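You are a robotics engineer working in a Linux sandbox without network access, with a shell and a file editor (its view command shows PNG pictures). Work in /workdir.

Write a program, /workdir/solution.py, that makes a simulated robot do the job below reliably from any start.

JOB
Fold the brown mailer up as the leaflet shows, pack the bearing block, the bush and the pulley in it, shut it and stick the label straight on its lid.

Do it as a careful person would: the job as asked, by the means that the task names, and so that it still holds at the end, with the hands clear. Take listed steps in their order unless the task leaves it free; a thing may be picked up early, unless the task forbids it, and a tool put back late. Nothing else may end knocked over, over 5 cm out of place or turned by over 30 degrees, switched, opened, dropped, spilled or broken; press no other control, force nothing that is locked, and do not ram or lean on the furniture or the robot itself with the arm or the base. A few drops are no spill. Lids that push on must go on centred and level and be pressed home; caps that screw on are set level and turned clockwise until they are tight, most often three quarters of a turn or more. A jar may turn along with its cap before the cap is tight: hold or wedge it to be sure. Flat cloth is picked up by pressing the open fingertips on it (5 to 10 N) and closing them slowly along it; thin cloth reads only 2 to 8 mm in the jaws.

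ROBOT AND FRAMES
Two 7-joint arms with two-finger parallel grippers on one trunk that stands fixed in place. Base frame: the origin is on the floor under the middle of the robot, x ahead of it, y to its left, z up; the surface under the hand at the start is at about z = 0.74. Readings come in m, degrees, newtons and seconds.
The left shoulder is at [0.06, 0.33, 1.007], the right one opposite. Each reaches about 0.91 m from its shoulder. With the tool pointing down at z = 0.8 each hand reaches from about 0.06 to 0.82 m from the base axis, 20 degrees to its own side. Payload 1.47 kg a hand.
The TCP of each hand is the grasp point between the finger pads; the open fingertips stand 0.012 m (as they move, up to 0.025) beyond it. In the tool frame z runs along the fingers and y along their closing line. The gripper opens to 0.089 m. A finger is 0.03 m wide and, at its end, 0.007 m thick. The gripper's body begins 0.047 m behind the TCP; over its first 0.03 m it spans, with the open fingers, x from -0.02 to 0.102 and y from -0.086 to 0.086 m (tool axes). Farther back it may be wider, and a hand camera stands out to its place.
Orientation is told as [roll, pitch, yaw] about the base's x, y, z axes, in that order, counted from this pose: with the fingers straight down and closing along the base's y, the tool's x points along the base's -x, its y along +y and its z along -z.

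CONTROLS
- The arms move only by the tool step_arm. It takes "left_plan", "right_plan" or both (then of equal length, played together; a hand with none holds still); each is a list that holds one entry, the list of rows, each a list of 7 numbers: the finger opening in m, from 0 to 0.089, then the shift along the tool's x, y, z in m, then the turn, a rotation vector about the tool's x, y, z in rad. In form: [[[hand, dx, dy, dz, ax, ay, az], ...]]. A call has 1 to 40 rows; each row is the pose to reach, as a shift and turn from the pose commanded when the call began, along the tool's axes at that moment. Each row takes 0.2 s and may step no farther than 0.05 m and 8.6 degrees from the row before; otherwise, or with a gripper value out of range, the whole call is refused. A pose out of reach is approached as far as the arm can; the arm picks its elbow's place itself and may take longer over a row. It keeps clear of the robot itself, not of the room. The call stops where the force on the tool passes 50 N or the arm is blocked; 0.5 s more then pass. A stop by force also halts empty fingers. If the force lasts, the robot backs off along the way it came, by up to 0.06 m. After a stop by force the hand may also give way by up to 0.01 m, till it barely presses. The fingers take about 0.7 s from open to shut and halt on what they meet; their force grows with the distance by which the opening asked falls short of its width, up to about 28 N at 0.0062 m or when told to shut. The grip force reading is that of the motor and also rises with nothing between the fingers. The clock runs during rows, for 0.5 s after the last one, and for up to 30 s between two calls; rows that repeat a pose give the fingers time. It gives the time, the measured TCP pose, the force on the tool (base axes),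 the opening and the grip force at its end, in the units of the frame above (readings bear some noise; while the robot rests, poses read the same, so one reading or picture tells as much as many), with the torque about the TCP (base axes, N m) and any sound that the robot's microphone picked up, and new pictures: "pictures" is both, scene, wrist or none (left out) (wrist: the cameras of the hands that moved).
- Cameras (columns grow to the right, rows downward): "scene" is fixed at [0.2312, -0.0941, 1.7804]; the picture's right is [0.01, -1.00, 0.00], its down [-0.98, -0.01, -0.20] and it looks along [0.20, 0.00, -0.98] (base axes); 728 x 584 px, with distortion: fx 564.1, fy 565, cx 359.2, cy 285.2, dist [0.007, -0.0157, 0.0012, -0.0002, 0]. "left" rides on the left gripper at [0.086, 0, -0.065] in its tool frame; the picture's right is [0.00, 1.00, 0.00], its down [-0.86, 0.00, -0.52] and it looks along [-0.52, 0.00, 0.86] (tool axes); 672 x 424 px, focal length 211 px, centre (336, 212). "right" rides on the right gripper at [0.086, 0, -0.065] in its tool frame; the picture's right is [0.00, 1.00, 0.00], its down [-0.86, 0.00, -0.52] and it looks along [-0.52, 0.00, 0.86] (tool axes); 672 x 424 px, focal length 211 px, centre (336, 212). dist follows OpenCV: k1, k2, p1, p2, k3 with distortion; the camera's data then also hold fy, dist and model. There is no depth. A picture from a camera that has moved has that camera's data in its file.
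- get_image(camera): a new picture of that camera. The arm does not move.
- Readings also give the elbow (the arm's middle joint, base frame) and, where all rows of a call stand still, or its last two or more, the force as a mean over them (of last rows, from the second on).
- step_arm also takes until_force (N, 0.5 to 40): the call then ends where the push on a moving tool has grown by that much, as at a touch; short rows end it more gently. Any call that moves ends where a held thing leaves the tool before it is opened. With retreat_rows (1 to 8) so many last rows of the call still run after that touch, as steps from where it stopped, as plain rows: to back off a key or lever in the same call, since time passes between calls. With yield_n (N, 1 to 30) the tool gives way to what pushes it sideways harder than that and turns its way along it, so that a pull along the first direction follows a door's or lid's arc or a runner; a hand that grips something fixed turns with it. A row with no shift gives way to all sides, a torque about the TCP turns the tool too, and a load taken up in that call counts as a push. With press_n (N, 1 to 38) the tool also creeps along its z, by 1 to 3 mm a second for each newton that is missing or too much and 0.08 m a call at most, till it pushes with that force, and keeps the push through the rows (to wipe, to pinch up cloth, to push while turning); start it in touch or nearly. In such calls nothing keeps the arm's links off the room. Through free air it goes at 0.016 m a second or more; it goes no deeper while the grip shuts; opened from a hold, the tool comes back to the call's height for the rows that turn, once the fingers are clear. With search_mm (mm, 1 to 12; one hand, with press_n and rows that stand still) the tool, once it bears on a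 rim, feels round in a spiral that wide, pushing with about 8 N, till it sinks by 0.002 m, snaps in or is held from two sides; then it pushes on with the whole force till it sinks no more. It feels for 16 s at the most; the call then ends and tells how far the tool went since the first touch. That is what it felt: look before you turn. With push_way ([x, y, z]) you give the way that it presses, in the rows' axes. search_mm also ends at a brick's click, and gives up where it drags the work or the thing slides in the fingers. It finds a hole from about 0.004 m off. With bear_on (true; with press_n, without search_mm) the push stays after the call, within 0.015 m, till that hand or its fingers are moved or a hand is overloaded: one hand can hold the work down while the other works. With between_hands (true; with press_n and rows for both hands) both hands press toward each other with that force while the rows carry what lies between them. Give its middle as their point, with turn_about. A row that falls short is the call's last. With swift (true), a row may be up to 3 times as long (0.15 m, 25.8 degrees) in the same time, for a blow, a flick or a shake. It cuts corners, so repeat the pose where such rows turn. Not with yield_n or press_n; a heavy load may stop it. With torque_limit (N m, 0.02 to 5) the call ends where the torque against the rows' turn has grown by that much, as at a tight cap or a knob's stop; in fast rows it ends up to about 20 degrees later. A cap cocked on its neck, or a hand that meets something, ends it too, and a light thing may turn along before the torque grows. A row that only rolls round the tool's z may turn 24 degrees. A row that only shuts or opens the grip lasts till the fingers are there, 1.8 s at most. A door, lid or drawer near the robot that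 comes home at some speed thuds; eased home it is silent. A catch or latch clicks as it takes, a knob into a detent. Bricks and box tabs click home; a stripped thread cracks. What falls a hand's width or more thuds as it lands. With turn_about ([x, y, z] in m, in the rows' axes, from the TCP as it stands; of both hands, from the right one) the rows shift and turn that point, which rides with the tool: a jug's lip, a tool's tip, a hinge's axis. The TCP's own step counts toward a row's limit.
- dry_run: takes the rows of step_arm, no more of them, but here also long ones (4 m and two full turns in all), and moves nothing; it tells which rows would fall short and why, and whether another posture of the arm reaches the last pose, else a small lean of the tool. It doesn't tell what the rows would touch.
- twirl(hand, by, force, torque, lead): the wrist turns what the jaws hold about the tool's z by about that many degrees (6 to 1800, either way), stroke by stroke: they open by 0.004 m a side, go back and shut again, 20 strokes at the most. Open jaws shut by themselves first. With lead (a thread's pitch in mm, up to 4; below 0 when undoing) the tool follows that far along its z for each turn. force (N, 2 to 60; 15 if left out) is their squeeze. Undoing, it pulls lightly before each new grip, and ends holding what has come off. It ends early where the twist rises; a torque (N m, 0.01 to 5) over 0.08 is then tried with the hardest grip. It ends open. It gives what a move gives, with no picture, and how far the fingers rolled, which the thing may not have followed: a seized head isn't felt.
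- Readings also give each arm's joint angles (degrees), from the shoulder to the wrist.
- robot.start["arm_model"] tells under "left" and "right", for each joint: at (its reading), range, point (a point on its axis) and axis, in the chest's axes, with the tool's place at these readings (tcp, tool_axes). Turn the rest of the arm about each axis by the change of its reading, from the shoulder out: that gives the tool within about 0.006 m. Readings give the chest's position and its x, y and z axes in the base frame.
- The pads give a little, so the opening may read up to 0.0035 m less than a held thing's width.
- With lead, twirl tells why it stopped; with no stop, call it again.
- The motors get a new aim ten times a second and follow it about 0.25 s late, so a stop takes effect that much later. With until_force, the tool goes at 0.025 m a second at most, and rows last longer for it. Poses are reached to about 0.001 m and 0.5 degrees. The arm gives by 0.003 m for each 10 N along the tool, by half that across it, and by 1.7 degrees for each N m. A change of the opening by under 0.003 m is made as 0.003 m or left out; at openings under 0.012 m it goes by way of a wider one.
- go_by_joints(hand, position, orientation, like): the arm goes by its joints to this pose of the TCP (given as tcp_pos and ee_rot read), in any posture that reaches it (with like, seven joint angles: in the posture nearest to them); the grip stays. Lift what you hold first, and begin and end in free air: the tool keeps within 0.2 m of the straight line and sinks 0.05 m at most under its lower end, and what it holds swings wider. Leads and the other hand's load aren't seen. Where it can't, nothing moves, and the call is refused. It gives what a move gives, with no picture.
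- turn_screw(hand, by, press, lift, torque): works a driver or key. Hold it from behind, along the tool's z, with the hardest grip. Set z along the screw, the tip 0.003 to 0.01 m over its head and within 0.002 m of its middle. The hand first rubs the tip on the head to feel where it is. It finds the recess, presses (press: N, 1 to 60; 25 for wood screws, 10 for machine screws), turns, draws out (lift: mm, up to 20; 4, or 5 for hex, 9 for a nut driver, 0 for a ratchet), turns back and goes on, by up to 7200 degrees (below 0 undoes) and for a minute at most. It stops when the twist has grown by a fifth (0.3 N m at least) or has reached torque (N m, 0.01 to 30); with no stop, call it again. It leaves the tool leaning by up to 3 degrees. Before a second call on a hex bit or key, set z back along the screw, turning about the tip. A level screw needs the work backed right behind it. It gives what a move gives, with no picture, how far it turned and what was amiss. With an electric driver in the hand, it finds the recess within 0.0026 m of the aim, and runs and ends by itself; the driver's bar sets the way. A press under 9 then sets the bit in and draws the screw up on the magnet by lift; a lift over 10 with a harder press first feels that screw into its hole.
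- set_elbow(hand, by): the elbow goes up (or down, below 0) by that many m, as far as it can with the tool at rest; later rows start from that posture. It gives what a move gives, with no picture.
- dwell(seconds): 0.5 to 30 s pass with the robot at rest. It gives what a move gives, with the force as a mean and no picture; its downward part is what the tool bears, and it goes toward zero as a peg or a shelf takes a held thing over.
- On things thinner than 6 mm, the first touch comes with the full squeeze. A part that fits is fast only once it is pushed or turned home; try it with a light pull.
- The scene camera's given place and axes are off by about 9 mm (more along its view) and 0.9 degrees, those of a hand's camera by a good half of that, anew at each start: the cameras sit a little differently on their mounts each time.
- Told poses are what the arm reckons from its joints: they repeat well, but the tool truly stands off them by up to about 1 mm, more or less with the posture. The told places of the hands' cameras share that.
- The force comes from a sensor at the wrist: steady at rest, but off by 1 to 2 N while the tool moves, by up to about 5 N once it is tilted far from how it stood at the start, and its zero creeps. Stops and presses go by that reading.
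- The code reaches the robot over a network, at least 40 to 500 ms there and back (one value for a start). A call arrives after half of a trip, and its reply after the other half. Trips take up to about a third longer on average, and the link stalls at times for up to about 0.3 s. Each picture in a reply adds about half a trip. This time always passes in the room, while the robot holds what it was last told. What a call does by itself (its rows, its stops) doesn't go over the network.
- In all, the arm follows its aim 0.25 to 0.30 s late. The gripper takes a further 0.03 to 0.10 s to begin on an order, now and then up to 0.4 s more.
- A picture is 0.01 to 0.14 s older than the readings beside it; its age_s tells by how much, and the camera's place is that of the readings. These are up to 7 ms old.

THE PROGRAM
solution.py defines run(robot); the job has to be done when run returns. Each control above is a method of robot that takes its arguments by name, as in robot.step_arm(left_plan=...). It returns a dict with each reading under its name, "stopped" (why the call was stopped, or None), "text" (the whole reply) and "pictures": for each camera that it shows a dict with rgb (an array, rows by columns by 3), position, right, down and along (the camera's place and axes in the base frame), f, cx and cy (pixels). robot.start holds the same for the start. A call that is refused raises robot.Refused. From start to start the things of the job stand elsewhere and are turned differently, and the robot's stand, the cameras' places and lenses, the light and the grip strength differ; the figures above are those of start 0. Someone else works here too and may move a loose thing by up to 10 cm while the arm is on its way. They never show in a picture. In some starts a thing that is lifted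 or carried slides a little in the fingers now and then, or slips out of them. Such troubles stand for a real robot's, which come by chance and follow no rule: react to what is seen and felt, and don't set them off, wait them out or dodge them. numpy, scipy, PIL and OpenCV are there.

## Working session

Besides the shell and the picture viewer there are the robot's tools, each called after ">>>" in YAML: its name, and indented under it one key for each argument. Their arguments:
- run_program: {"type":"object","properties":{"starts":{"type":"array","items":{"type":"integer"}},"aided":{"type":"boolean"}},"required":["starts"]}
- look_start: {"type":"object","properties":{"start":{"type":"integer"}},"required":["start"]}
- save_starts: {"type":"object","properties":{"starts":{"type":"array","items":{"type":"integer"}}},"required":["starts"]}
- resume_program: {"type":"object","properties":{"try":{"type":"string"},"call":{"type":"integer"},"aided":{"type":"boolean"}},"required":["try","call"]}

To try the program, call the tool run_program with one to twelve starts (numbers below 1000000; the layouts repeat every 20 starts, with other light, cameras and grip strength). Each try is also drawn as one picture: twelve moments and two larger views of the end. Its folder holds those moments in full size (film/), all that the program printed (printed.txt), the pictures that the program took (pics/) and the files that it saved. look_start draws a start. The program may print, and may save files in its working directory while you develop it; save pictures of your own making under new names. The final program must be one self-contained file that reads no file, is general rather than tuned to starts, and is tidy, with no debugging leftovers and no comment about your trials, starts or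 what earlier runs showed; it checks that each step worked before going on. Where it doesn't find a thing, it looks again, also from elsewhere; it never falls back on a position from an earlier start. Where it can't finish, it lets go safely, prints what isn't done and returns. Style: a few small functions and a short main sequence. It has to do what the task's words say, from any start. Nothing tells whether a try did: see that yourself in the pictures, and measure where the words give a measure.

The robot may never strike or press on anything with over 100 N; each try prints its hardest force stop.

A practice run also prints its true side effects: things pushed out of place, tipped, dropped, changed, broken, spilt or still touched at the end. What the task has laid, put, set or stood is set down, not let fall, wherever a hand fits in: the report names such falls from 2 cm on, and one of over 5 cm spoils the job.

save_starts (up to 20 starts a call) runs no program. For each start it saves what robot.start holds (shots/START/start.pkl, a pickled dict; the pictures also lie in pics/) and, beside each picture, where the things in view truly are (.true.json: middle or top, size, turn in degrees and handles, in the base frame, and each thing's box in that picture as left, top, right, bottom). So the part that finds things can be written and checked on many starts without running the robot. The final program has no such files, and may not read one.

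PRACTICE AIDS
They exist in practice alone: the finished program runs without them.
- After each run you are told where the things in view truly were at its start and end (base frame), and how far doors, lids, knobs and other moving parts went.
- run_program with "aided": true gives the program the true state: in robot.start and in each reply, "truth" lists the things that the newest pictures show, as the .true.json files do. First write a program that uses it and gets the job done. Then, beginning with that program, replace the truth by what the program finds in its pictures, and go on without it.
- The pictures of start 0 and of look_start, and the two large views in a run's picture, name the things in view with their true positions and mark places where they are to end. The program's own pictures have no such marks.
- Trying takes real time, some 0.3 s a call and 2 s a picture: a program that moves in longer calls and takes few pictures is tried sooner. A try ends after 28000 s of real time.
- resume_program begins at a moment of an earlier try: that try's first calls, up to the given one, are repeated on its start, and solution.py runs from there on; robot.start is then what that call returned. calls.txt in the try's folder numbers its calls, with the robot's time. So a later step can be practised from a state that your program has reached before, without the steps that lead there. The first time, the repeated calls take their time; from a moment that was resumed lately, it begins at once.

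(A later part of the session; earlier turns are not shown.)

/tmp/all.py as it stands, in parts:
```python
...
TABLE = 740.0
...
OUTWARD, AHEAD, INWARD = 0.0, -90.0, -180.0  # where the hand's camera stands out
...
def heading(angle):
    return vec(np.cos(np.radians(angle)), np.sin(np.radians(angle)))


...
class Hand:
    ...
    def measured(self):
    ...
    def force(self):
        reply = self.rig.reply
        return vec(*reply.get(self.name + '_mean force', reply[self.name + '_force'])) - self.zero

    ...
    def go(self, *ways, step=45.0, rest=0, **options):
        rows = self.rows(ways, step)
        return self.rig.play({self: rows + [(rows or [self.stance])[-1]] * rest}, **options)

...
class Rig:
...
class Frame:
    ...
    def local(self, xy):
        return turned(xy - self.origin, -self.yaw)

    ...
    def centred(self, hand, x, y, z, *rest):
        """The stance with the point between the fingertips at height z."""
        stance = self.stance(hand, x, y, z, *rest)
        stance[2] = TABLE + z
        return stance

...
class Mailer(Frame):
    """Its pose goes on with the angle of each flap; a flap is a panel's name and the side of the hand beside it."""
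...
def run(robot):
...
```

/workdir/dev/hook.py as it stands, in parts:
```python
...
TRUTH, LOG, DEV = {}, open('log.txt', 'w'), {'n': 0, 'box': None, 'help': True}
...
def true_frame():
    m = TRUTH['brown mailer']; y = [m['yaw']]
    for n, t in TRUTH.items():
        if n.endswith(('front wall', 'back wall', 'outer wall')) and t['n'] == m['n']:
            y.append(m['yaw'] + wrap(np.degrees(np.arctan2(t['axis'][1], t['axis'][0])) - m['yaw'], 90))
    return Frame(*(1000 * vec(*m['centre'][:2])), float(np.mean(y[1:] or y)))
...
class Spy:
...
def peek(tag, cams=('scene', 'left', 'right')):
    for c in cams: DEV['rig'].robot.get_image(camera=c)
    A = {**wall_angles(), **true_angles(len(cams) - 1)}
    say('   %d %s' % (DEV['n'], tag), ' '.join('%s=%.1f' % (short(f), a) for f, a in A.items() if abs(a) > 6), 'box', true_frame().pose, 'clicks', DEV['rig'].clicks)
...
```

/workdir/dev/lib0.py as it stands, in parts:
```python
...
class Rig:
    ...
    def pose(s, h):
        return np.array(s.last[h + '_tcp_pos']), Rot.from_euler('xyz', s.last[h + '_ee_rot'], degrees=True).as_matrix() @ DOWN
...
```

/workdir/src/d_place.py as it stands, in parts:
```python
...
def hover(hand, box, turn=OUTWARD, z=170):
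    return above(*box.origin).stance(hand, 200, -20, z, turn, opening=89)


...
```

```bash
cd /workdir; cat src/c_see.py; cat dev/hook.py; cat dev/x209.py; cat mk2.sh mk3.sh; cat src/*.py > solution.py
```

```text
# ---------------------------------------------------------------- seeing

PLAN = np.mgrid[120:900:2.0, -720:780:2.0].transpose(1, 2, 0)  # the places that a plan of the table shows
MOUNT = vec(4, 4, 4, 0.5, 0.5, 0.5)  # how far a camera may sit from its told place and axes


def sample(image, pixels, outside=0.0):
    return cv2.remap(image.astype('f4'), pixels.astype('f4'), None, cv2.INTER_LINEAR, borderValue=outside)


class View:
    """A picture of a hand's camera, with its colours counted against that of the table."""

    def __init__(self, hand, picture):
        self.hand, self.focal, self.centre = hand, picture['f'], vec(picture['cx'], picture['cy'])
        self.position = 1000 * vec(*picture['position'])
        self.axes = vec(picture['right'], picture['down'], picture['along'])
        rgb = picture['rgb'].astype('f4')
        if hand.white is None:
            table = sample(rgb, self.pixels(np.insert(PLAN[140:290, 135:610], 2, TABLE, -1))).reshape(-1, 3)
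            hand.white = np.median(table[table[:, 2] >= np.percentile(table[:, 2], 60)], 0)
        self.light = rgb[..., 2] / hand.white[2]
        red, green, blue = np.log(cv2.GaussianBlur(rgb / hand.white, (0, 0), 0.8) + 0.03).transpose(2, 0, 1)
        warm, yellow = red - green, green - blue
        self.card = (warm > 0.03) & (warm < 0.35) & (warm + yellow > 0.2) & (yellow < 0.5)
        self.dark = (red < np.log(0.52)) & (green < np.log(0.6)) & ~self.card
        self.bare = (np.abs([warm, yellow, warm + yellow]).max(0) < 0.2) & ~self.dark
        self.colours = {'blue': (warm + yellow < -0.8) & (yellow < -0.3), 'red': warm > 0.7,
                        'brass': (yellow > 0.55) & (warm > 0.05) & (warm < 0.5)}
        self.clear = ~self.hidden()

    def hidden(self):
        """The pixels that the robot's own hands take up."""
        fingers = self.cover([finger for hand in self.hand.rig.hands for finger in hand.solids()[:2]])
        bodies = self.cover(self.hand.rig.other(self.hand).solids()[2:])
        bodies[int(1.75 * self.centre[1]):] = 1
        return (fingers & self.dark | bodies) > 0

    def pixels(self, points):
        local = ((points - self.position) @ self.axes.T - self.hand.mount[:3]) @ rotation(self.hand.mount[3:], 1)
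        return self.centre + self.focal * local[..., :2] / np.maximum(local[..., 2:], 20)

    def cover(self, solids):
        """The pixels that convex solids, given by their corners, take up."""
        mask = np.zeros(self.light.shape, 'u1')
        for corners in self.pixels(np.asarray(solids)):
            cv2.fillConvexPoly(mask, cv2.convexHull(np.rint(8 * corners).astype('i4')), 1, shift=3)
        return mask

    def outline(self, solids):
        """Points on the silhouette of solids, as weights of their corners, and its normals there."""
        corners = self.pixels(solids)
        ahead = (solids - self.position) @ self.axes[2] > 30
        weights, normals = [np.zeros((0, *ahead.shape))], [np.zeros((0, 2))]
        for index, points in enumerate(corners):
            hull = cv2.convexHull(points.astype('f4'), returnPoints=False).ravel()
            for a, b in zip(hull, np.roll(hull, -1)):
                along = points[b] - points[a]
                count = int(min(np.linalg.norm(along) / 5, 40) * ahead[index, [a, b]].all())
                if count:
                    weights.append(np.zeros((count, *ahead.shape)))
                    weights[-1][:, index, [a, b]] = np.linspace((1, 0), (0, 1), 2 * count + 1)[1::2]
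                    normals.append(np.tile(vec(along[1], -along[0]) / np.linalg.norm(along), (count, 1)))
        weights, normals = np.concatenate(weights).reshape(-1, ahead.size), np.concatenate(normals)
        if not len(normals):
            return weights, normals
        beside = (weights @ corners.reshape(-1, 2))[:, None] + normals[:, None] * vec(2, 5)[:, None]
        free = sample(self.cover(solids) | ~self.clear, beside, 1).max(1) < 0.5
        return weights[free], normals[free]

    def edges(self, thing, reach):
        """Match the silhouette of a thing with the edges that lie within so many pixels of it."""
        solids = thing.solids()
        weights, normals = self.outline(solids)
        points = weights @ self.pixels(solids).reshape(-1, 2)
        if not len(points):
            return weights, normals, points
        offsets = np.arange(-reach - 2.5, reach + 2.6, 0.5)
        across = points[:, None] + normals[:, None] * offsets[:, None]
        light, inside, outside = (sample(image, across) for image in thing.contrast(self))
        rise = cv2.GaussianBlur(light[:, 6:-4] - light[:, 4:-6], (5, 1), 1)
        rows, best = np.arange(len(rise)), np.argmax(rise * inside[:, :-10] * outside[:, 10:], 1)
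        before, peak, after = (rise[rows, np.clip(best + step, 0, rise.shape[1] - 1)] for step in (-1, 0, 1))
        found = (peak > 0.06) & (peak > np.maximum(before, after)) & (inside[rows, best] * outside[rows, best + 10] > 0.5)
        offset = offsets[best + 5] + 0.25 * (after - before) / np.maximum(2 * peak - before - after, 1e-6)
        return weights[found], normals[found], (points + normals * offset[:, None])[found]


def look(*hands):
    return [View(hand, hand.rig.robot.get_image(camera=hand.name)['pictures'][hand.name]) for hand in hands]


def fit_edges(thing, views, spread, hands=()):
    """Move a thing, and the cameras of these hands, till its silhouette lies on the pictures' edges.

    The spread tells how far each number of its pose may be off. Gives the share of each view's silhouette that fits.
    """
    states = [thing.pose] + [hand.mount for hand in hands]
    expected, spread = np.concatenate([thing.pose] + [0 * MOUNT] * len(hands)), np.concatenate([spread] + [MOUNT] * len(hands))
    free = spread > 0

    def misses(change):
        values = expected.copy()
        values[free] += change * spread[free]
        for state, part in zip(states, np.split(values, np.cumsum([len(state) for state in states]))):
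            state[:] = part
        solids = thing.solids()
        return [((weights @ view.pixels(solids).reshape(-1, 2) - targets) * normals).sum(1)
                for view, (weights, normals, targets) in zip(views, matches)]

    change = (np.concatenate(states) - expected)[free] / spread[free]
    for reach in (8, 6, 4, 2.5):
        matches = [view.edges(thing, reach) for view in views]
        change = least_squares(lambda c: np.concatenate([*misses(c), c]), change, loss='cauchy', f_scale=reach / 4, max_nfev=12).x
    return [(abs(miss) < 1).sum() / max(len(view.outline(thing.solids())[0]), 25) for view, miss in zip(views, misses(change))]


def plan_of(views, z, pick):
    """How many of the views show something at each place of the plan, as a share, at height z."""
    shown, seen = 0, 1e-3
    for view in views:
        pixels = view.pixels(np.insert(PLAN, 2, TABLE + z, -1))
        shown, seen = shown + sample(pick(view) & view.clear, pixels), seen + sample(view.clear, pixels)
    return shown / seen


def find_edge(views):
    """How far ahead the table begins."""
    table = plan_of(views, 0, lambda view: view.bare | view.card)[:200, 260:460]
    return PLAN[np.argmax(np.cumsum(0.4 - table.mean(1))), 0, 0]


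def find_part(views, name, z=8.0):
    """The frame of a part with y along its length, or None."""
    plan = plan_of(views, z, lambda view: view.colours[PARTS[name][0]]) > 0.4
    ground = plan_of(views, z, lambda view: view.bare | view.card)
    found = []
    for contour in cv2.findContours(plan.astype('u1'), cv2.RETR_EXTERNAL, cv2.CHAIN_APPROX_NONE)[0]:
        column, row = contour[:, 0].T
        middle, (width, length), angle = cv2.minAreaRect(PLAN[row, column].astype('f4'))
        around = ground[max(row.min() - 8, 0):row.max() + 8, max(column.min() - 8, 0):column.max() + 8]
        if 12 < min(width, length) and 24 < max(width, length) < 100 and around.mean() > 0.35:
            found.append((width * length, Frame(*middle, 90 + wrap(angle + 90 * (width > length) - 90, 180))))
    return max(found, key=lambda item: item[0])[1] if found else None


# ---------------------------------------------------------------- the mailer and the label

EAR = [(95, 57.5), (145, 57.5), (145, 99), (121, 113.5), (95, 113.5)]
PANELS = {  # what each hangs on, where its crease lies, and its corners where x > 0
    'base': (None, (0, 54), [(98.3, -54), (98.3, 54)]),
    'front wall': ('base', (0, -54), [(95, -54), (95, -117)]),
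    'back wall': ('base', (0, 54), [(95, 54), (95, 117)]),
    'lid': ('back wall', (0, 117), [(87, 117), (87, 221.5)]),
    'tuck': ('lid', (0, 221.5), [(82, 221.5), (82, 259), (76, 273), (62, 279)]),
    'front ear': ('front wall', (95, 0), [(x, -y) for x, y in EAR]),
    'back ear': ('back wall', (95, 0), EAR),
    'outer wall': ('base', (98.3, 0), [(98.3, -55), (161.4, -55), (161.4, 55), (98.3, 55)]),
    'ridge': ('outer wall', (161.4, 0), [(161.4, -55), (168.3, -55), (168.3, 55), (161.4, 55)]),
    'inner wall': ('ridge', (168.3, 0), [(168.3, -51), (229.5, -48), (229.5, 48), (168.3, 51)]),
    'wing': ('lid', (87, 0), [(87, 120), (105, 125), (120, 138), (133, 155), (140, 172), (140, 197), (87, 215)]),
}
FLAPS = [(name, side) for name, panel in PANELS.items() for side in ((1, -1) if panel[1][0] else (0,))]
BASE, FRONT, BACK, LID, TUCK = FLAPS[:5]
ROLL = vec((0, 0, 0), (0, 0, 20), (20, 0, 20), (42, 5, 40), (50, 10, 65), (51, 36, 75), (90, 90, 90))  # stages of a side flap


def side_flaps(side):
    return [(name, side) for name in ('outer wall', 'ridge', 'inner wall')]


def places(flaps):
    """Where the angles of these flaps stand in the mailer's pose."""
    return [3 + FLAPS.index(flap) for flap in flaps]


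def slab(name, side):
    """The corners of a panel of the flat blank, counted from the middle of the card's thickness."""
    corners = vec(*PANELS[name][2])
    corners = corners * (-side, 1) if side else np.r_[corners, corners * (-1, 1)]
    return vec(*[(x, y, z) for x, y in np.resize(corners, (8, 2)) for z in (-1.5, 1.5)])


class Mailer(Frame):
    """Its pose goes on with the angle of each flap; a flap is a panel's name and the side of the hand beside it."""
    slabs = [slab(*flap) for flap in FLAPS]

    def __init__(self, x, y, yaw):
        super().__init__(x, y, yaw, *[0] * len(FLAPS))
        self.loose = set()  # the flaps that are bent but not locked

    def __getitem__(self, flap):
        return self.pose[3 + FLAPS.index(flap)]

    def solids(self):
        placed = {(None, 0): (rotation((0, 0, 1), self.yaw), self.point(0, 0, 1.5))}
        for (name, side), angle in zip(FLAPS, self.pose[3:]):
            parent, (x, y), _ = PANELS[name]
            axes, origin = placed.get((parent, side)) or placed[parent, 0]
            crease = vec(-side * x, y, 0)
            fold = rotation((np.sign(y), side, 0), angle)
            placed[name, side] = axes @ fold, origin + axes @ (crease - fold @ crease)
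        return vec(*[corners @ placed[flap][0].T + placed[flap][1] for flap, corners in zip(FLAPS, self.slabs)])

    def contrast(self, view):
        """What rises from inside the silhouette to outside, what shows inside and what outside."""
        return view.light, view.card | view.dark, view.bare

    def search(self, views, indices, choices):
        """Take the values for these numbers of the pose at which it best covers the card in the views."""
        gains = [np.where(view.card, 1, np.where(view.dark, -0.1, -1)).astype('f4') * view.clear for view in views]
        expected = self.pose[indices]

        def gain(values):
            self.pose[indices] = values
            solids = self.solids()
            covers = [view.cover(solids) for view in views]
            covered = sum(cv2.mean(image, cover)[0] * cv2.countNonZero(cover) for image, cover in zip(gains, covers))
            return covered - 2 * np.abs(values - expected).sum()

        gain(max(choices, key=gain))

    def seek(self, views, span, turn):
        """Search so far round its present place, and then in ever finer steps."""
        for step in (48, 24, 12, 6, 3):
            shifts, turns = (step * np.arange(-count, count + 1) for count in (span // step, 4 * turn // step))
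            self.search(views, [0, 1, 2], [self.pose[:3] + (x, y, a / 4) for x in shifts for y in shifts for a in turns])
            span, turn = step, step / 4

    def scan(self, views, flap):
        """Search for the angle of a flap. With a bent back crease, the blank may rock over onto its lid."""
        angles = range(0, 125, 4)
        if flap == BACK:
            self.search(views, places([BASE, BACK]), [vec(0, a) for a in angles] + [vec(-a, a) for a in angles[2:12]])
        elif flap[0] == 'outer wall':
            self.search(views, places(side_flaps(flap[1])), np.linspace(ROLL[:-1], ROLL[1:], 4).reshape(-1, 3))
        else:
            self.search(views, places([flap]), [vec(a) for a in angles])

    def locate(self, views, worked=(), turn=36):
        """Find it anew, with the angles of the flaps just worked on. Tells whether it is clearly seen."""
        before = self.pose.copy()
        for flap in worked:
            self.scan(views, flap)
        self.seek(views, 144, turn)
        for flap in worked:
            self.scan(views, flap)
        seen = max(fit_edges(self, views, vec(10, 10, 4, *[6 * (flap in self.loose) for flap in FLAPS]))) > 0.25
        if not seen:
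            self.pose[:] = before
        return seen

    def bent(self, flaps, angle):
        """Note the angle at which flaps should now stand."""
        self.loose.update(flaps)
        self.pose[places(flaps)] = angle

    def locked(self, flaps):
        self.bent(flaps, 90)
        self.loose.difference_update(flaps)


class Label(Frame):
    """The label, with y toward its foot. Its pose goes on with the height of its middle and its slope along x."""

    def solids(self):
        cos, sin = heading(self.pose[4])
        return vec([self.point(x * cos, y, self.pose[3] + x * sin) for x in (-45, 45) for y in (-33, 33)])

    def contrast(self, view):
        return -view.light, view.bare, view.card | view.dark

    def fits(self, views, play=(0, 0)):
        """Move it onto its edges in the views, with this play in height and slope. Tells whether it is there."""
        return max(fit_edges(self, views, vec(9, 9, 5, *play))) > 0.3


def find_label(views, edge):
    """The label on its feeder, known by the feeder's dark top behind it, or None."""
    dark = (plan_of(views, 75, lambda view: view.dark) * (PLAN[..., 0] > edge + 20))[:, :380].astype('f4')
    found = []
    for yaw in range(40, 141, 4):
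        x, y = turned(np.mgrid[-150:151:2, -150:151:2].transpose(1, 2, 0), -yaw).transpose(2, 0, 1)
        label, top = (abs(x) < 45) & (abs(y) < 33), (abs(x) < 60) & (abs(y + 54) < 54)
        around = (abs(x) < 75) & (abs(y + 40) < 85) & ~top & ~label
        pattern = sum(weight * area / area.sum() for weight, area in ((1, top & ~label), (-0.6, label), (-0.6, around)))
        _, likeness, _, (column, row) = cv2.minMaxLoc(cv2.matchTemplate(dark, pattern.astype('f4'), cv2.TM_CCORR))
        found.append((likeness, *PLAN[row + 75, column + 75], yaw))
    likeness, *pose = max(found)
    label = Label(*pose, 75.5, 0)
    return label if likeness > 0.5 and label.fits(views) else None


# ================================================================ development hooks
import sys, pickle, traceback
np.set_printoptions(precision=1, suppress=True, linewidth=200)
TRUTH, LOG, DEV = {}, open('log.txt', 'w'), {'n': 0, 'box': None, 'help': True}
def log(*a): print(*a, file=LOG, flush=True)
def say(*a): print(*a); log(*a)
def note(o):
    for t in o.get('truth') or []: TRUTH[t['name']] = dict(t, stamp=o.get('time', DEV['rig'].reply['time']), n=DEV['n'])
def true_frame():
    m = TRUTH['brown mailer']; y = [m['yaw']]
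    for n, t in TRUTH.items():
        if n.endswith(('front wall', 'back wall', 'outer wall')) and t['n'] == m['n']:
            y.append(m['yaw'] + wrap(np.degrees(np.arctan2(t['axis'][1], t['axis'][0])) - m['yaw'], 90))
    return Frame(*(1000 * vec(*m['centre'][:2])), float(np.mean(y[1:] or y)))
def true_name(flap):
    return 'brown mailer ' + {0: '', 1: 'left ', -1: 'right '}[flap[1]] + {'ridge': 'wall top', 'tuck': 'tuck flap', 'wing': 'lid wing'}.get(flap[0], flap[0])
def short(flap): return ''.join(w[0] for w in flap[0].split()) + {0: '', 1: 'R', -1: 'L'}[flap[1]]
def true_angles(recent=2):
    return {f: TRUTH[true_name(f)]['now'] for f in FLAPS if true_name(f) in TRUTH and 'now' in TRUTH[true_name(f)] and TRUTH[true_name(f)]['n'] >= DEV['n'] - recent}
def wall_angles():
    out = {}
    for wall, ear, way in ((FRONT, 'front ear', -1), (BACK, 'back ear', 1)):
        for side in (1, -1):
            t = TRUTH.get(true_name((ear, side)))
            if t and t['n'] >= DEV['n'] - 2:
                c = 1000 * vec(*t['centre']); y = way * true_frame().local(c[:2])[1] - 54; z = c[2] - TABLE - 1.5
                out[wall] = np.degrees(np.arctan2(z, y) - np.arctan2(24 * np.sin(np.radians(t['now'])), 31))
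    return out
def where():
    names = [f.name for f in traceback.extract_stack()][::-1]
    return '<'.join([n for n in names if n not in ('where', 'go', 'play', 'together', 'call', '<lambda>', '<listcomp>', 'work', 'step', 'locate_', 'moved', 'insist', 'insist_', 'wrapped')][:2])
class Spy:
    def __init__(self, robot): self.robot, self.start, self.Refused = robot, robot.start, robot.Refused
    def __getattr__(self, name):
        def call(**kw):
            o = getattr(self.robot, name)(**kw); DEV['n'] += 1; note(o)
            if name == 'get_image': DEV.setdefault('pics', []).append(DEV['n'])
            return o
        return call
STATES = {}
def state():
    rig, box = DEV['rig'], DEV['box']; parts, label, edge = DEV['things']
    return dict(k=DEV['k'], n=DEV['n'], pose=box.pose.copy(), loose=set(box.loose), clicks=rig.clicks, hands=[(h.mount.copy(), h.white, h.stance.copy(), h.zero.copy()) for h in rig.hands],
                parts={n: p.pose.copy() for n, p in parts.items()}, label=label.pose.copy(), edge=edge, truth=dict(TRUTH))
def keep():
    if 'things' in DEV: STATES[DEV['n']] = state()
def restore(rig, box):
    box.pose[:] = RESUME['pose']; box.loose = set(RESUME['loose']); DEV['n'] = RESUME['n']; rig.clicks = RESUME['clicks']
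    for h, (mount, white, stance, zero) in zip(rig.hands, RESUME['hands']): h.mount, h.white, h.stance, h.zero = mount, white, stance, zero
_play = Rig.play
def play(self, plans, **kw):
    try: return _play(self, plans, **kw)
    finally:
        o = self.reply; box = DEV['box']; keep()
        extra = [e for e in o['text'].split('chest axes')[1].split('\n')[1:] if e.strip() and not e.startswith(('pictures', 'truth', 'stops so far')) and 'joints allow' not in e and 'as much as was asked' not in e]
        for h in plans:
            m = h.measured(); F = h.force(); s = vec(-h.side, 1); b = box or Frame(0, 0, 0); q = o[h.name + '_joint angles']
            log('%d t=%.0f %s %s tip %s %.1f err %s F %s %.1f op %.1f q3 %.0f q7 %.0f' % (DEV['n'], o['time'], where(), h.name[0], (b.local(m[:2]) * s), m[2] - TABLE, np.r_[turned((m - h.stance)[:2], -b.yaw) * s, (m - h.stance)[2]], turned(F[:2], -b.yaw) * s, F[2], h.opening(), q[2], q[6]), ' | '.join(extra)[:200])
Rig.play = play
def dump(views, tag, **more):
    rig = DEV['rig']
    pickle.dump(dict(views=[dict(hand=v.hand.name, pic=v.raw, stances=v.stances, openings=v.openings) for v in views], truth=dict(TRUTH), n=DEV['n'], tag=tag,
                     mounts=[h.mount.copy() for h in rig.hands], whites=[h.white for h in rig.hands], **more), open('v%03d.pkl' % DEV['n'], 'wb'))
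_init = View.__init__
def init(self, hand, picture):
    _init(self, hand, picture)
    self.raw = dict({k: v for k, v in picture.items() if k != 'rgb'}, png=cv2.imencode('.png', picture['rgb'])[1].tobytes())
    self.stances = [h.stance.copy() for h in hand.rig.hands]; self.openings = [h.opening() for h in hand.rig.hands]
View.__init__ = init
_fit = fit_edges
def fit_edges(thing, views, spread, hands=()):
    DEV['share'] = r = _fit(thing, views, spread, hands)
    if hands:
        dump(views, 'survey', pose=thing.pose.copy()); DEV['box'] = thing
        if TRUTH: t = true_frame(); say('survey err', thing.origin - t.origin, '%.1f' % wrap(thing.yaw - t.yaw), np.round(r, 2).tolist(), *[h.mount for h in hands])
    return r
_locate = Mailer.locate
def locate_(self, views, worked=(), turn=36):
    dump(views, where(), pose=self.pose.copy(), loose=set(self.loose), worked=list(worked))
    seen = _locate(self, views, worked, turn); fail = not seen
    line = '%d t=%.0f LOOK %s %s' % (DEV['n'], DEV['rig'].reply['time'], where(), np.round(DEV['share'], 2).tolist())
    if not TRUTH:
        (log if seen else say)(line, self.pose)
        return seen
    t = true_frame(); A = {**wall_angles(), **true_angles()}; err = np.r_[t.local(self.origin), wrap(self.yaw - t.yaw)]
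    bad = fail or TRUTH['brown mailer']['tilt'] < 5 and np.abs(err[:2]).max() > 2.5 or abs(err[2]) > 1.3 or any(abs(self[f] - A[f]) > 10 for f in worked if f in A)
    (say if bad else log)(line, 'BAD' if bad else '', 'at', t.pose, 'tilt', TRUTH['brown mailer']['tilt'], 'err', err, ' '.join('%s=%.0f/%.0f' % (short(f), self[f], A.get(f, -99)) for f in FLAPS if f in self.loose or abs(A.get(f, self[f]) - self[f]) > 3))
    return seen
Mailer.locate = locate_
_find_part = find_part
def find_part(views, name, z=8.0):
    f = _find_part(views, name, z); dump(views, 'part', name=name, z=z)
    if name in TRUTH:
        t = TRUTH[name]; c = 1000 * vec(*t['centre'])
        log('%d PART %s %s true %s tilt %s' % (DEV['n'], where(), name, c, t['tilt']), 'inbox', DEV['box'].local(c[:2]), 'err', None if f is None else np.r_[f.origin - c[:2], wrap(f.yaw - t['yaw'] - 90, 180)])
    return f
_find_label = find_label
def find_label(views, edge):
    f = _find_label(views, edge); dump(views, 'label', edge=edge)
    if 'label' in TRUTH:
        t = TRUTH['label']; c = 1000 * vec(*t['centre'])
        log('%d LABEL edge %.0f true %s' % (DEV['n'], edge, c), np.round(DEV['share'], 2).tolist(), 'err', None if f is None else np.r_[f.origin - c[:2], wrap(f.yaw - t['yaw'], 180)])
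    return f
_fits = Label.fits
def fits(self, views, *a, **k):
    before = self.pose.copy(); r = _fits(self, views, *a, **k); dump(views, 'fits', pose=before)
    line = '%d FITS %s %s from %s by %s' % (DEV['n'], where(), np.round(DEV['share'], 2).tolist(), before, np.r_[Frame(*before).local(self.origin), (self.pose - before)[2:]])
    if 'label' in TRUTH:
        t = TRUTH['label']; c = 1000 * vec(*t['centre'])
        line += ' err %s' % np.r_[-self.local(c[:2]), wrap(self.yaw - t['yaw'], 180), self.pose[3] + TABLE - c[2]]
    (log if r else say)(line)
    return r
Label.fits = fits
_insist = insist
RESUME = None
DEV['k'] = 0
def insist(rig, box, what, *rest, **kw):
    DEV['k'] += 1
    if RESUME and DEV['k'] < RESUME['k']: return
    if RESUME and DEV['k'] == RESUME['k']: restore(rig, box)
    DEV.setdefault('steps', []).append('%s@%d' % (what.split()[-2][:3] + what.split()[-1][:4], DEV['n']))
    log('=====', what, DEV['n'])
    keep()
    return _insist(rig, box, what, *rest, **kw)
_prepare = prepare
def prepare(rig):
    if RESUME:
        DEV['k'] = 1; DEV['box'] = Mailer(0, 0, 0)
        r = DEV['box'], {n: Frame(*p) for n, p in RESUME['parts'].items()}, Label(*RESUME['label'][:3], 75.5, 0), RESUME['edge']
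        if rig.reply.get('truth') is not None or AIDED: TRUTH.update(RESUME['truth'])
    else: r = _prepare(rig)
    DEV['things'] = r[1:]
    return r
_Rig = Rig.__init__
def rig_init(self, robot):
    DEV['rig'] = self; _Rig(self, robot); note(robot.start)
Rig.__init__ = rig_init
def peek(tag, cams=('scene', 'left', 'right')):
    for c in cams: DEV['rig'].robot.get_image(camera=c)
    A = {**wall_angles(), **true_angles(len(cams) - 1)}
    say('   %d %s' % (DEV['n'], tag), ' '.join('%s=%.1f' % (short(f), a) for f, a in A.items() if abs(a) > 6), 'box', true_frame().pose, 'clicks', DEV['rig'].clicks)
_run = run
def report():
    pickle.dump(STATES, open('states.pkl', 'wb'))
    say('steps', ' '.join(DEV.get('steps', [])), 'end@%d' % DEV['n'])
    if TRUTH and 'label' in TRUTH:
        b = true_frame(); t = TRUTH['label']
        say('label', b.local(1000 * vec(*t['centre'][:2])), 'yaw %.0f' % wrap(t['yaw'] - b.yaw, 180), t['foot_top_z'])
def run(robot):
    try:
        if 'experiment' in globals():
            rig = Rig(Spy(robot)); box, parts, label, edge = prepare(rig); restore(rig, box); DEV['k'] = RESUME['k']
            experiment(rig, box, parts, label, edge)
        else: _run(Spy(robot))
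    except Exception: say(''.join(traceback.format_exc().splitlines(True)[-5:]))
    report()
def tab(side):
    A = true_angles(); a, b, c = [A.get(f, np.nan) for f in side_flaps(side)]
    p = vec(98.3, 1.5) + 63.1 * heading(a) + 6.9 * heading(a + b) + 64.1 * heading(a + b + c)
    return 'angles %.1f %.1f %.1f tab x %.2f z %.2f' % (a, b, c, *p)
def run(robot):
    rig = Rig(Spy(robot)); box = Mailer(470, 160, 90); DEV['box'] = box
    peek('begin', ('left',)); box.pose[:3] = true_frame().pose
    A = {**wall_angles(), **true_angles()}
    box.bent([BACK], A.get(BACK, 83)); box.bent([FRONT], A[FRONT])
    print('holder', rig.right.force(), box.local(rig.right.stance[:2]), rig.right.stance[2] - TABLE)
    hand, way, start = rig.left, -1, max(A[FRONT] - 10, 14)
    def stance(angle, out=0.0, up=0.0):
        reach, z = swing(63, angle)
        return box.stance(hand, -60, way * (54 + reach + out), z + up, OUTWARD, (12, 0))
    hand.go(box.stance(hand, 210, way * (54 + swing(63, start)[0]), 150, OUTWARD), stance(start, 15, 70), stance(start, 15, 12), (stance(start, 8), 10), step=30)
    for a in (31, 49, 58, 61, 64, 67):
        hand.go(stance(a), step=30)
        print('%.0f' % a, box.local(hand.measured()[:2]), '%.1f' % (hand.measured()[2] - TABLE), 'F', hand.force(), rig.right.force(), 'op %.1f gf %.1f z %.1f' % (rig.right.opening(), rig.reply['right_gripper_force'], 1000 * rig.reply['right_tcp_pos'][2] - TABLE), rig.reply['right_torque'], end=' ')
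        peek('', ('right',))
#!/bin/bash
cd /workdir; cat src/*.py dev/hook.py "$@" > solution.py; python3 -m py_compile solution.py && echo ok; date +%T
#!/bin/bash
# usage: mk3.sh NNN_startS CALL [extra files]
cd /workdir; r=runs/$1; n=$2; shift; shift
python3 - $r $n > /tmp/res.py <<'P'
import base64,sys,pickle,os
r,n=sys.argv[1],int(sys.argv[2])
f='%s/s%03d.pkl'%(r,n)
if os.path.exists(f): b=open(f,'rb').read()
else:
    S=pickle.load(open(r+'/states.pkl','rb')); b=pickle.dumps(dict(S[max(k for k in S if k<=n)],n=n))
print('import base64; AIDED = True; RESUME = pickle.loads(base64.b64decode(%r))' % base64.b64encode(b))
P
./mk2.sh /tmp/res.py "$@"
```

```bash
cd /workdir; ls runs/143_start64 runs/143_start64/pics | head -30; cat runs/143_start64/printed.txt; sed -n 395,470p runs/143_start64/calls.txt | cut -c1-200; cat t31.py
```

```text
runs/143_start64:
calls.txt
film
film.png
pics
printed.txt
solution.py

runs/143_start64/pics:
000_left.json
000_left.png
000_right.json
000_right.png
000_scene.json
000_scene.png
003_left.json
003_left.png
004_right.json
004_right.png
006_left.json
006_left.png
007_right.json
007_right.png
010_left.json
010_left.png
024_left.json
024_left.png
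038_left.json
038_left.png
053_left.json
lock a side wall: the arm was stopped: stopped in row 9 (left hand): the force on the tool passed its limit at 56 N (the readings are from after the stop); the commanded pose is now the measured one
lock a side wall: the tabs did not click
lay the label on the lid: the label is not in the fingers
lay the label on the lid: the label is not where it was seen
lay the label on the lid: the label is not where it was seen
lay the label on the lid: the label is not where it was seen
Gave up: could not lay the label on the lid. Not done: stick the label on.
395 936.0 s get_image
396 936.5 s get_image
397 941.5 s step_arm
398 941.8 s get_image
399 945.8 s step_arm
400 950.4 s step_arm
401 952.8 s step_arm
402 953.1 s get_image
403 961.0 s step_arm
404 966.5 s step_arm
405 969.1 s step_arm
406 970.8 s step_arm
407 977.1 s step_arm
408 981.6 s go_by_joints
409 982.0 s get_image
410 982.5 s get_image
411 987.9 s step_arm
412 988.2 s get_image
413 992.4 s step_arm
414 996.2 s step_arm
415 998.6 s step_arm
416 998.9 s get_image
417 1007.2 s step_arm
418 1012.6 s step_arm
419 1015.3 s step_arm
420 1017.1 s step_arm
421 1024.4 s step_arm
422 1024.7 s get_image
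423 1025.2 s get_image
424 1030.9 s step_arm
425 1031.3 s get_image
426 1035.8 s step_arm
427 1039.8 s step_arm
428 1042.3 s step_arm
429 1042.6 s get_image
430 1050.7 s step_arm
431 1056.3 s step_arm
432 1058.9 s step_arm
433 1060.5 s step_arm
434 1067.5 s step_arm
435 1067.8 s get_image
436 1068.2 s get_image
437 1074.4 s step_arm
438 1074.7 s get_image
439 1079.7 s step_arm
440 1083.1 s step_arm
441 1085.5 s step_arm
442 1085.8 s get_image
443 1094.3 s step_arm
444 1099.9 s step_arm
445 1102.7 s step_arm
446 1104.3 s step_arm
447 1111.8 s step_arm
448 1114.0 s go_by_joints
449 1114.3 s get_image
450 1114.7 s get_image
451 1120.8 s step_arm
452 1121.1 s get_image
453 1126.2 s step_arm
454 1129.8 s step_arm
455 1132.2 s step_arm
456 1132.5 s get_image
457 1136.9 s step_arm
458 1140.3 s step_arm
459 1143.6 s step_arm
460 1145.8 s step_arm
461 1148.8 s step_arm
462 1150.6 s step_arm
463 1152.3 s step_arm
464 1153.9 s step_arm
465 1157.1 s step_arm
466 1158.9 s go_by_joints
467 1159.2 s get_image
468 1159.7 s get_image
469 1164.6 s step_arm
470 1164.9 s get_image
import sys,glob,re
d=sys.argv[1]; a,b=float(sys.argv[2]),float(sys.argv[3])
print(' '.join('%s@%s%s'%(l.split()[0],l.split()[1],{'step_arm':'','get_image':'G','dwell':'D','go_by_joints':'J'}[l.split()[3]]) for l in open(d+'/calls.txt') if a<=float(l.split()[1])<=b))
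```

```bash
cd /workdir; cat mont.py; ls runs/143_start64/pics | grep png | awk '$1>="440" && $1<="560"' | tr '\n' ' '; P=runs/143_start64/pics; python3 mont.py 3 0.75 $P/463_*.png $P/467_*.png $P/474_*.png $P/475_*.png $P/477_*.png $P/481_*.png $P/487_*.png $P/488_*.png $P/490_*.png $P/495_*.png $P/502_*.png $P/503_*.png
```

```text
import sys,glob
from PIL import Image
# usage: mont.py cols scale files...
cols=int(sys.argv[1]); sc=float(sys.argv[2]); ims=[]
for f in sys.argv[3:]:
    box=None
    if ':' in f: f,b=f.split(':'); box=tuple(map(int,b.split(',')))
    for ff in sorted(glob.glob(f)):
        im=Image.open(ff).convert('RGB')
        if box: im=im.crop(box)
        ims.append(im.resize((int(im.width*sc),int(im.height*sc)),Image.LANCZOS))
w=max(i.width for i in ims); h=max(i.height for i in ims)
W=Image.new('RGB',(w*cols,h*((len(ims)+cols-1)//cols)))
for i,im in enumerate(ims): W.paste(im,((i%cols)*w,(i//cols)*h))
W.save('/workdir/pics/a.png'); print(W.size,len(ims))
445_left.png 446_right.png 448_right.png 452_left.png 460_left.png 461_right.png 463_left.png 467_left.png 474_left.png 475_right.png 477_left.png 481_left.png 487_left.png 488_right.png 490_left.png 495_left.png 502_left.png 503_right.png 505_left.png 509_left.png 521_left.png 522_right.png 524_right.png 527_left.png 535_right.png 536_right.png 539_left.png 540_right.png 541_left.png 542_right.png 544_right.png 547_left.png 549_left.png 550_right.png 551_left.png 552_right.png 554_right.png 556_right.png 558_right.png (1512, 1272) 12
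```

View /workdir/pics/a.png

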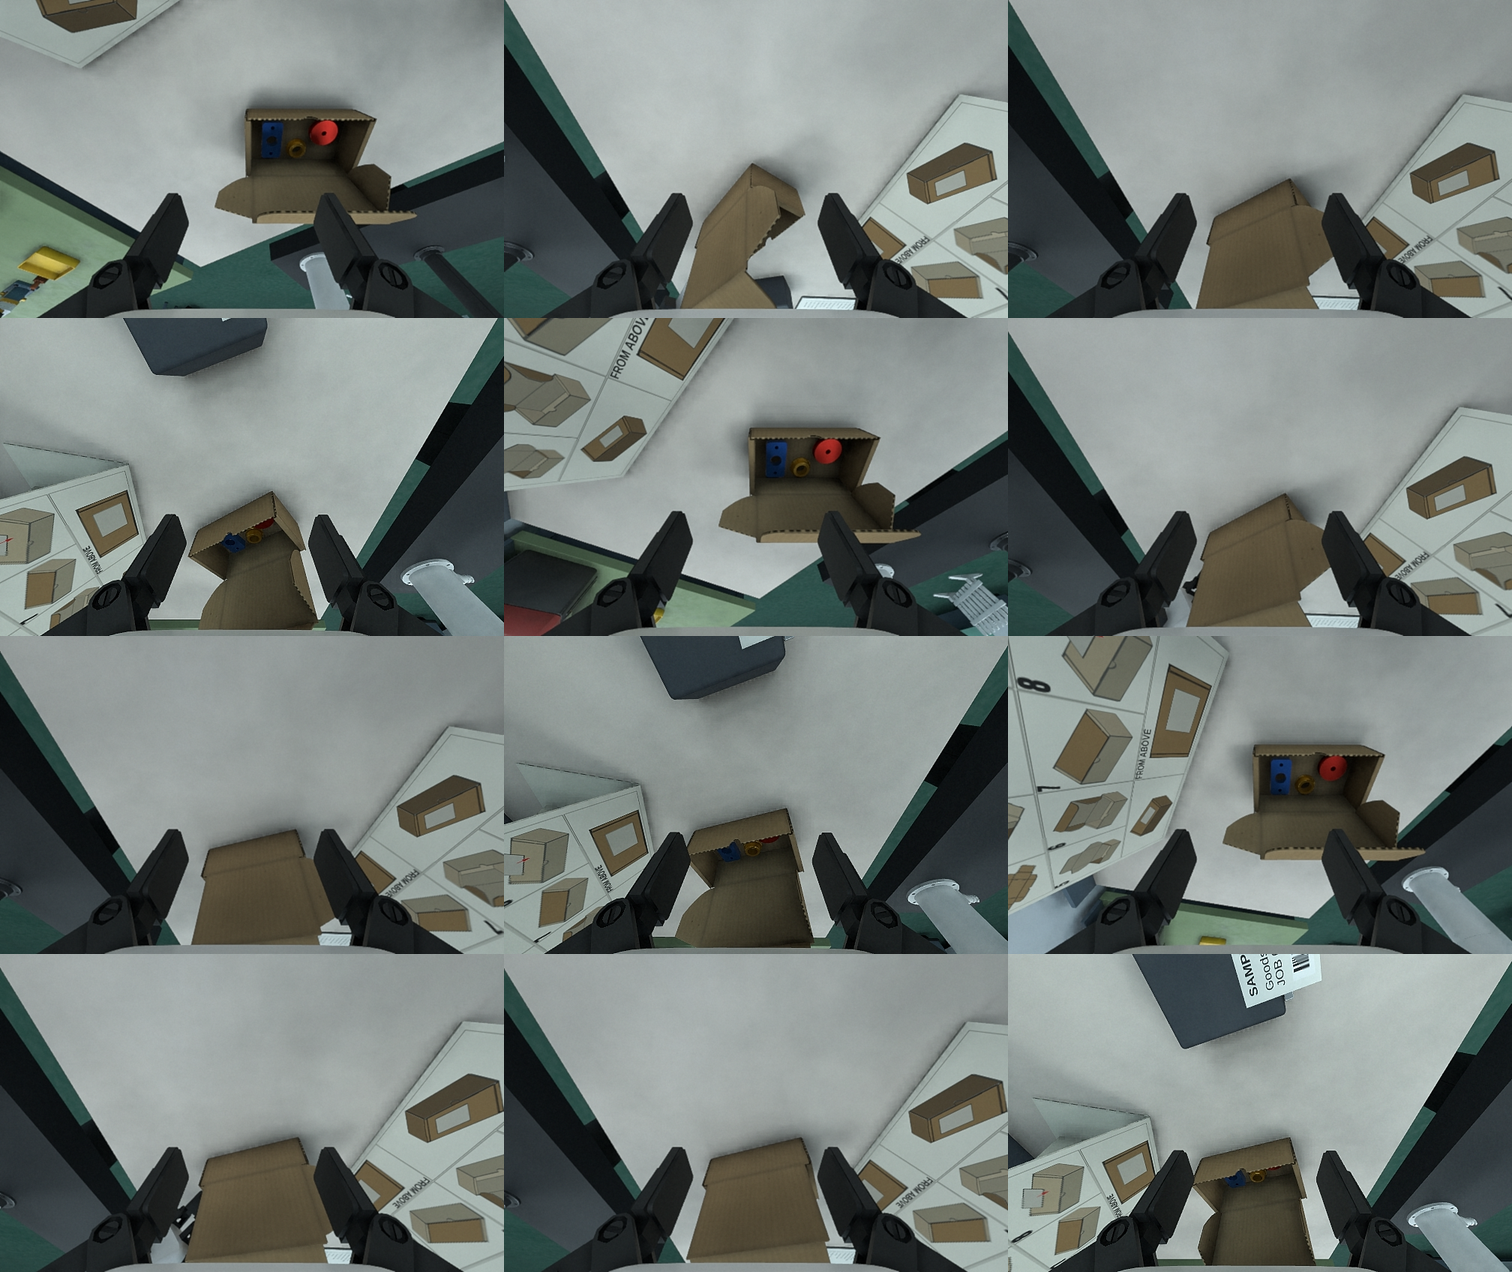

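```bash
cd /workdir; P=runs/143_start64/pics; ls $P | grep png | awk '$1>="395" && $1<="462"' | tr '\n' ' '; python3 - <<'E'
import glob,re
fs=[f for f in sorted(glob.glob('/workdir/runs/143_start64/pics/*.png')) if 415<=int(f.split('/')[-1][:3])<=462]
print(len(fs))
import subprocess
subprocess.run(['python3','mont.py','4','0.55']+fs[-16:],cwd='/workdir')
print([f.split('/')[-1] for f in fs[-16:]])
E
```

```text
395_left.png 402_right.png 408_left.png 409_right.png 411_left.png 412_right.png 414_left.png 415_right.png 417_left.png 418_right.png 420_left.png 421_right.png 425_right.png 431_left.png 432_right.png 434_right.png 438_right.png 445_left.png 446_right.png 448_right.png 452_left.png 460_left.png 461_right.png (1476, 932) 16
16
['415_right.png', '417_left.png', '418_right.png', '420_left.png', '421_right.png', '425_right.png', '431_left.png', '432_right.png', '434_right.png', '438_right.png', '445_left.png', '446_right.png', '448_right.png', '452_left.png', '460_left.png', '461_right.png']
```

View /workdir/pics/a.png

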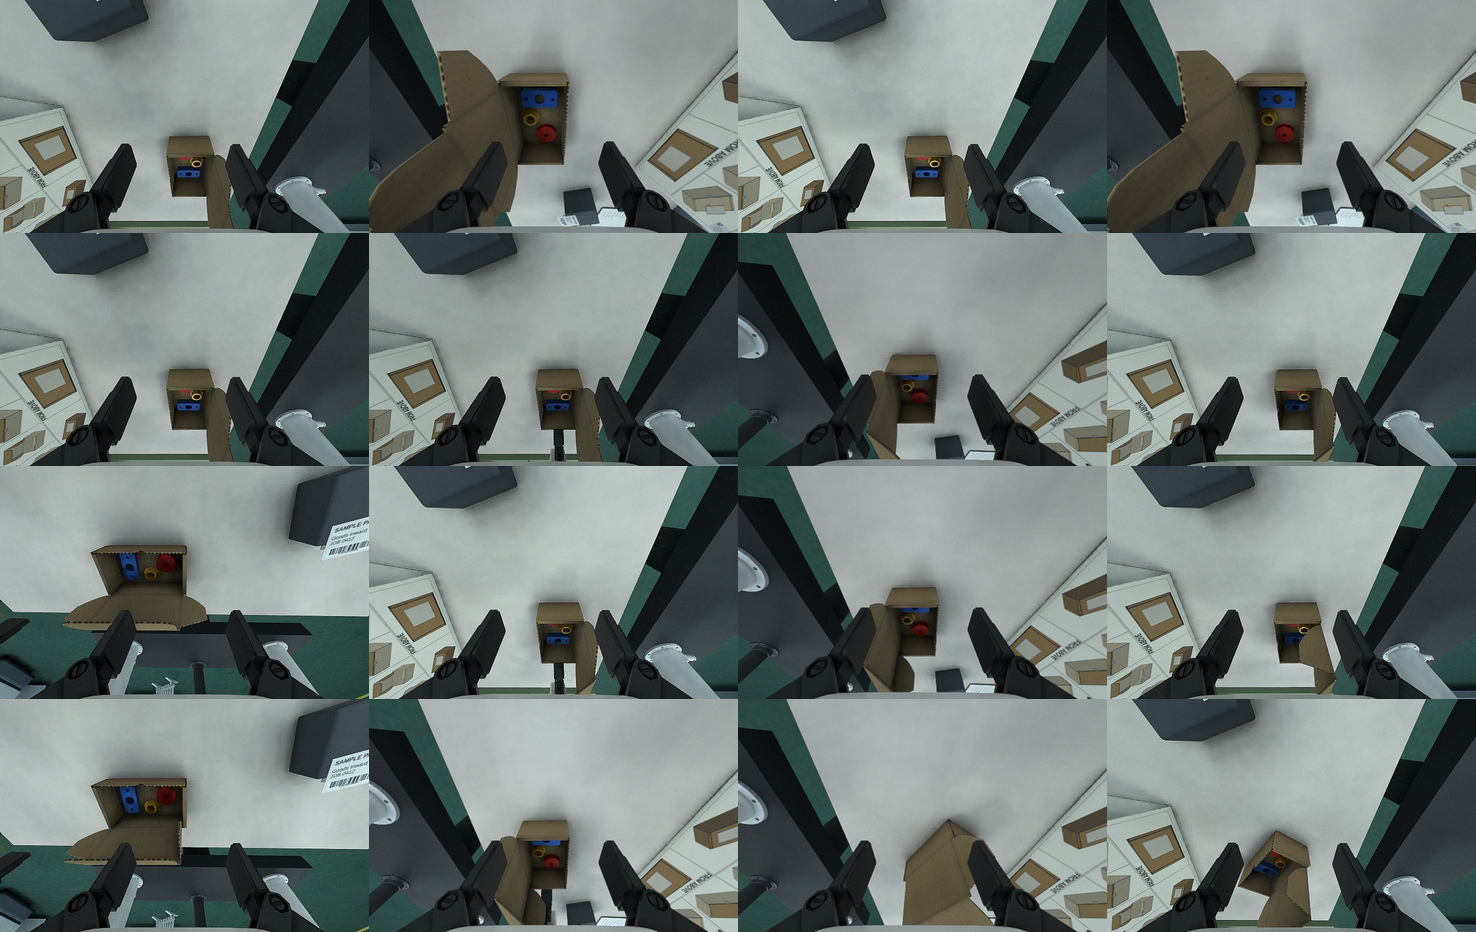

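```bash
cd /workdir; cat > dev/x210.py <<'E'
def run(robot):
    rig = Rig(Spy(robot)); box = Mailer(470, 160, 90); DEV['box'] = box
    peek('begin', ('left', 'scene')); box.pose[:3] = true_frame().pose
    print('holder', rig.right.force(), box.local(rig.right.stance[:2]), rig.right.stance[2] - TABLE, rig.right.stance[3:], rig.reply['right_joint angles'], rig.reply['left_joint angles'])
    hand = rig.left
    def stance(angle, out=0.0, behind=0.0):
        cos, sin = heading(angle)
        pad = 52.5 - 40 * sin + 1.5 * cos + np.interp(angle, (0, 40, 80, 100, 150, 180), (13, 8, 7, 0, 0, 2))
        opening = np.interp(angle, (100, 150, 180), (56, 27, 0))
        return box.centred(hand, 93 + 40 * cos + 1.5 * sin + out, pad + opening / 2 + behind, 108 + out / 2, INWARD, (60, 0), opening)
    def show(tag):
        print(tag, box.local(hand.measured()[:2]), '%.1f' % (hand.measured()[2] - TABLE), 'F', hand.force(), rig.right.force(), 'op %.1f gf %.1f z %.1f' % (rig.right.opening(), rig.reply['right_gripper_force'], 1000 * rig.reply['right_tcp_pos'][2] - TABLE), rig.reply['left_joint angles'], end=' ')
        peek('', ('left', 'scene'))
    hand.go(hover(hand, box, INWARD, 200), stance(0, 60, 12), stance(0, 0, 12), rest=1); show('in')
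    A = np.linspace(0, 180, 21)
    for k in range(0, 21, 3):
        hand.go(*[stance(a) for a in A[k:k + 3]], step=12); show(A[k + 2])
E
./mk2.sh dev/x210.py
```

```text
ok
23:00:13
```

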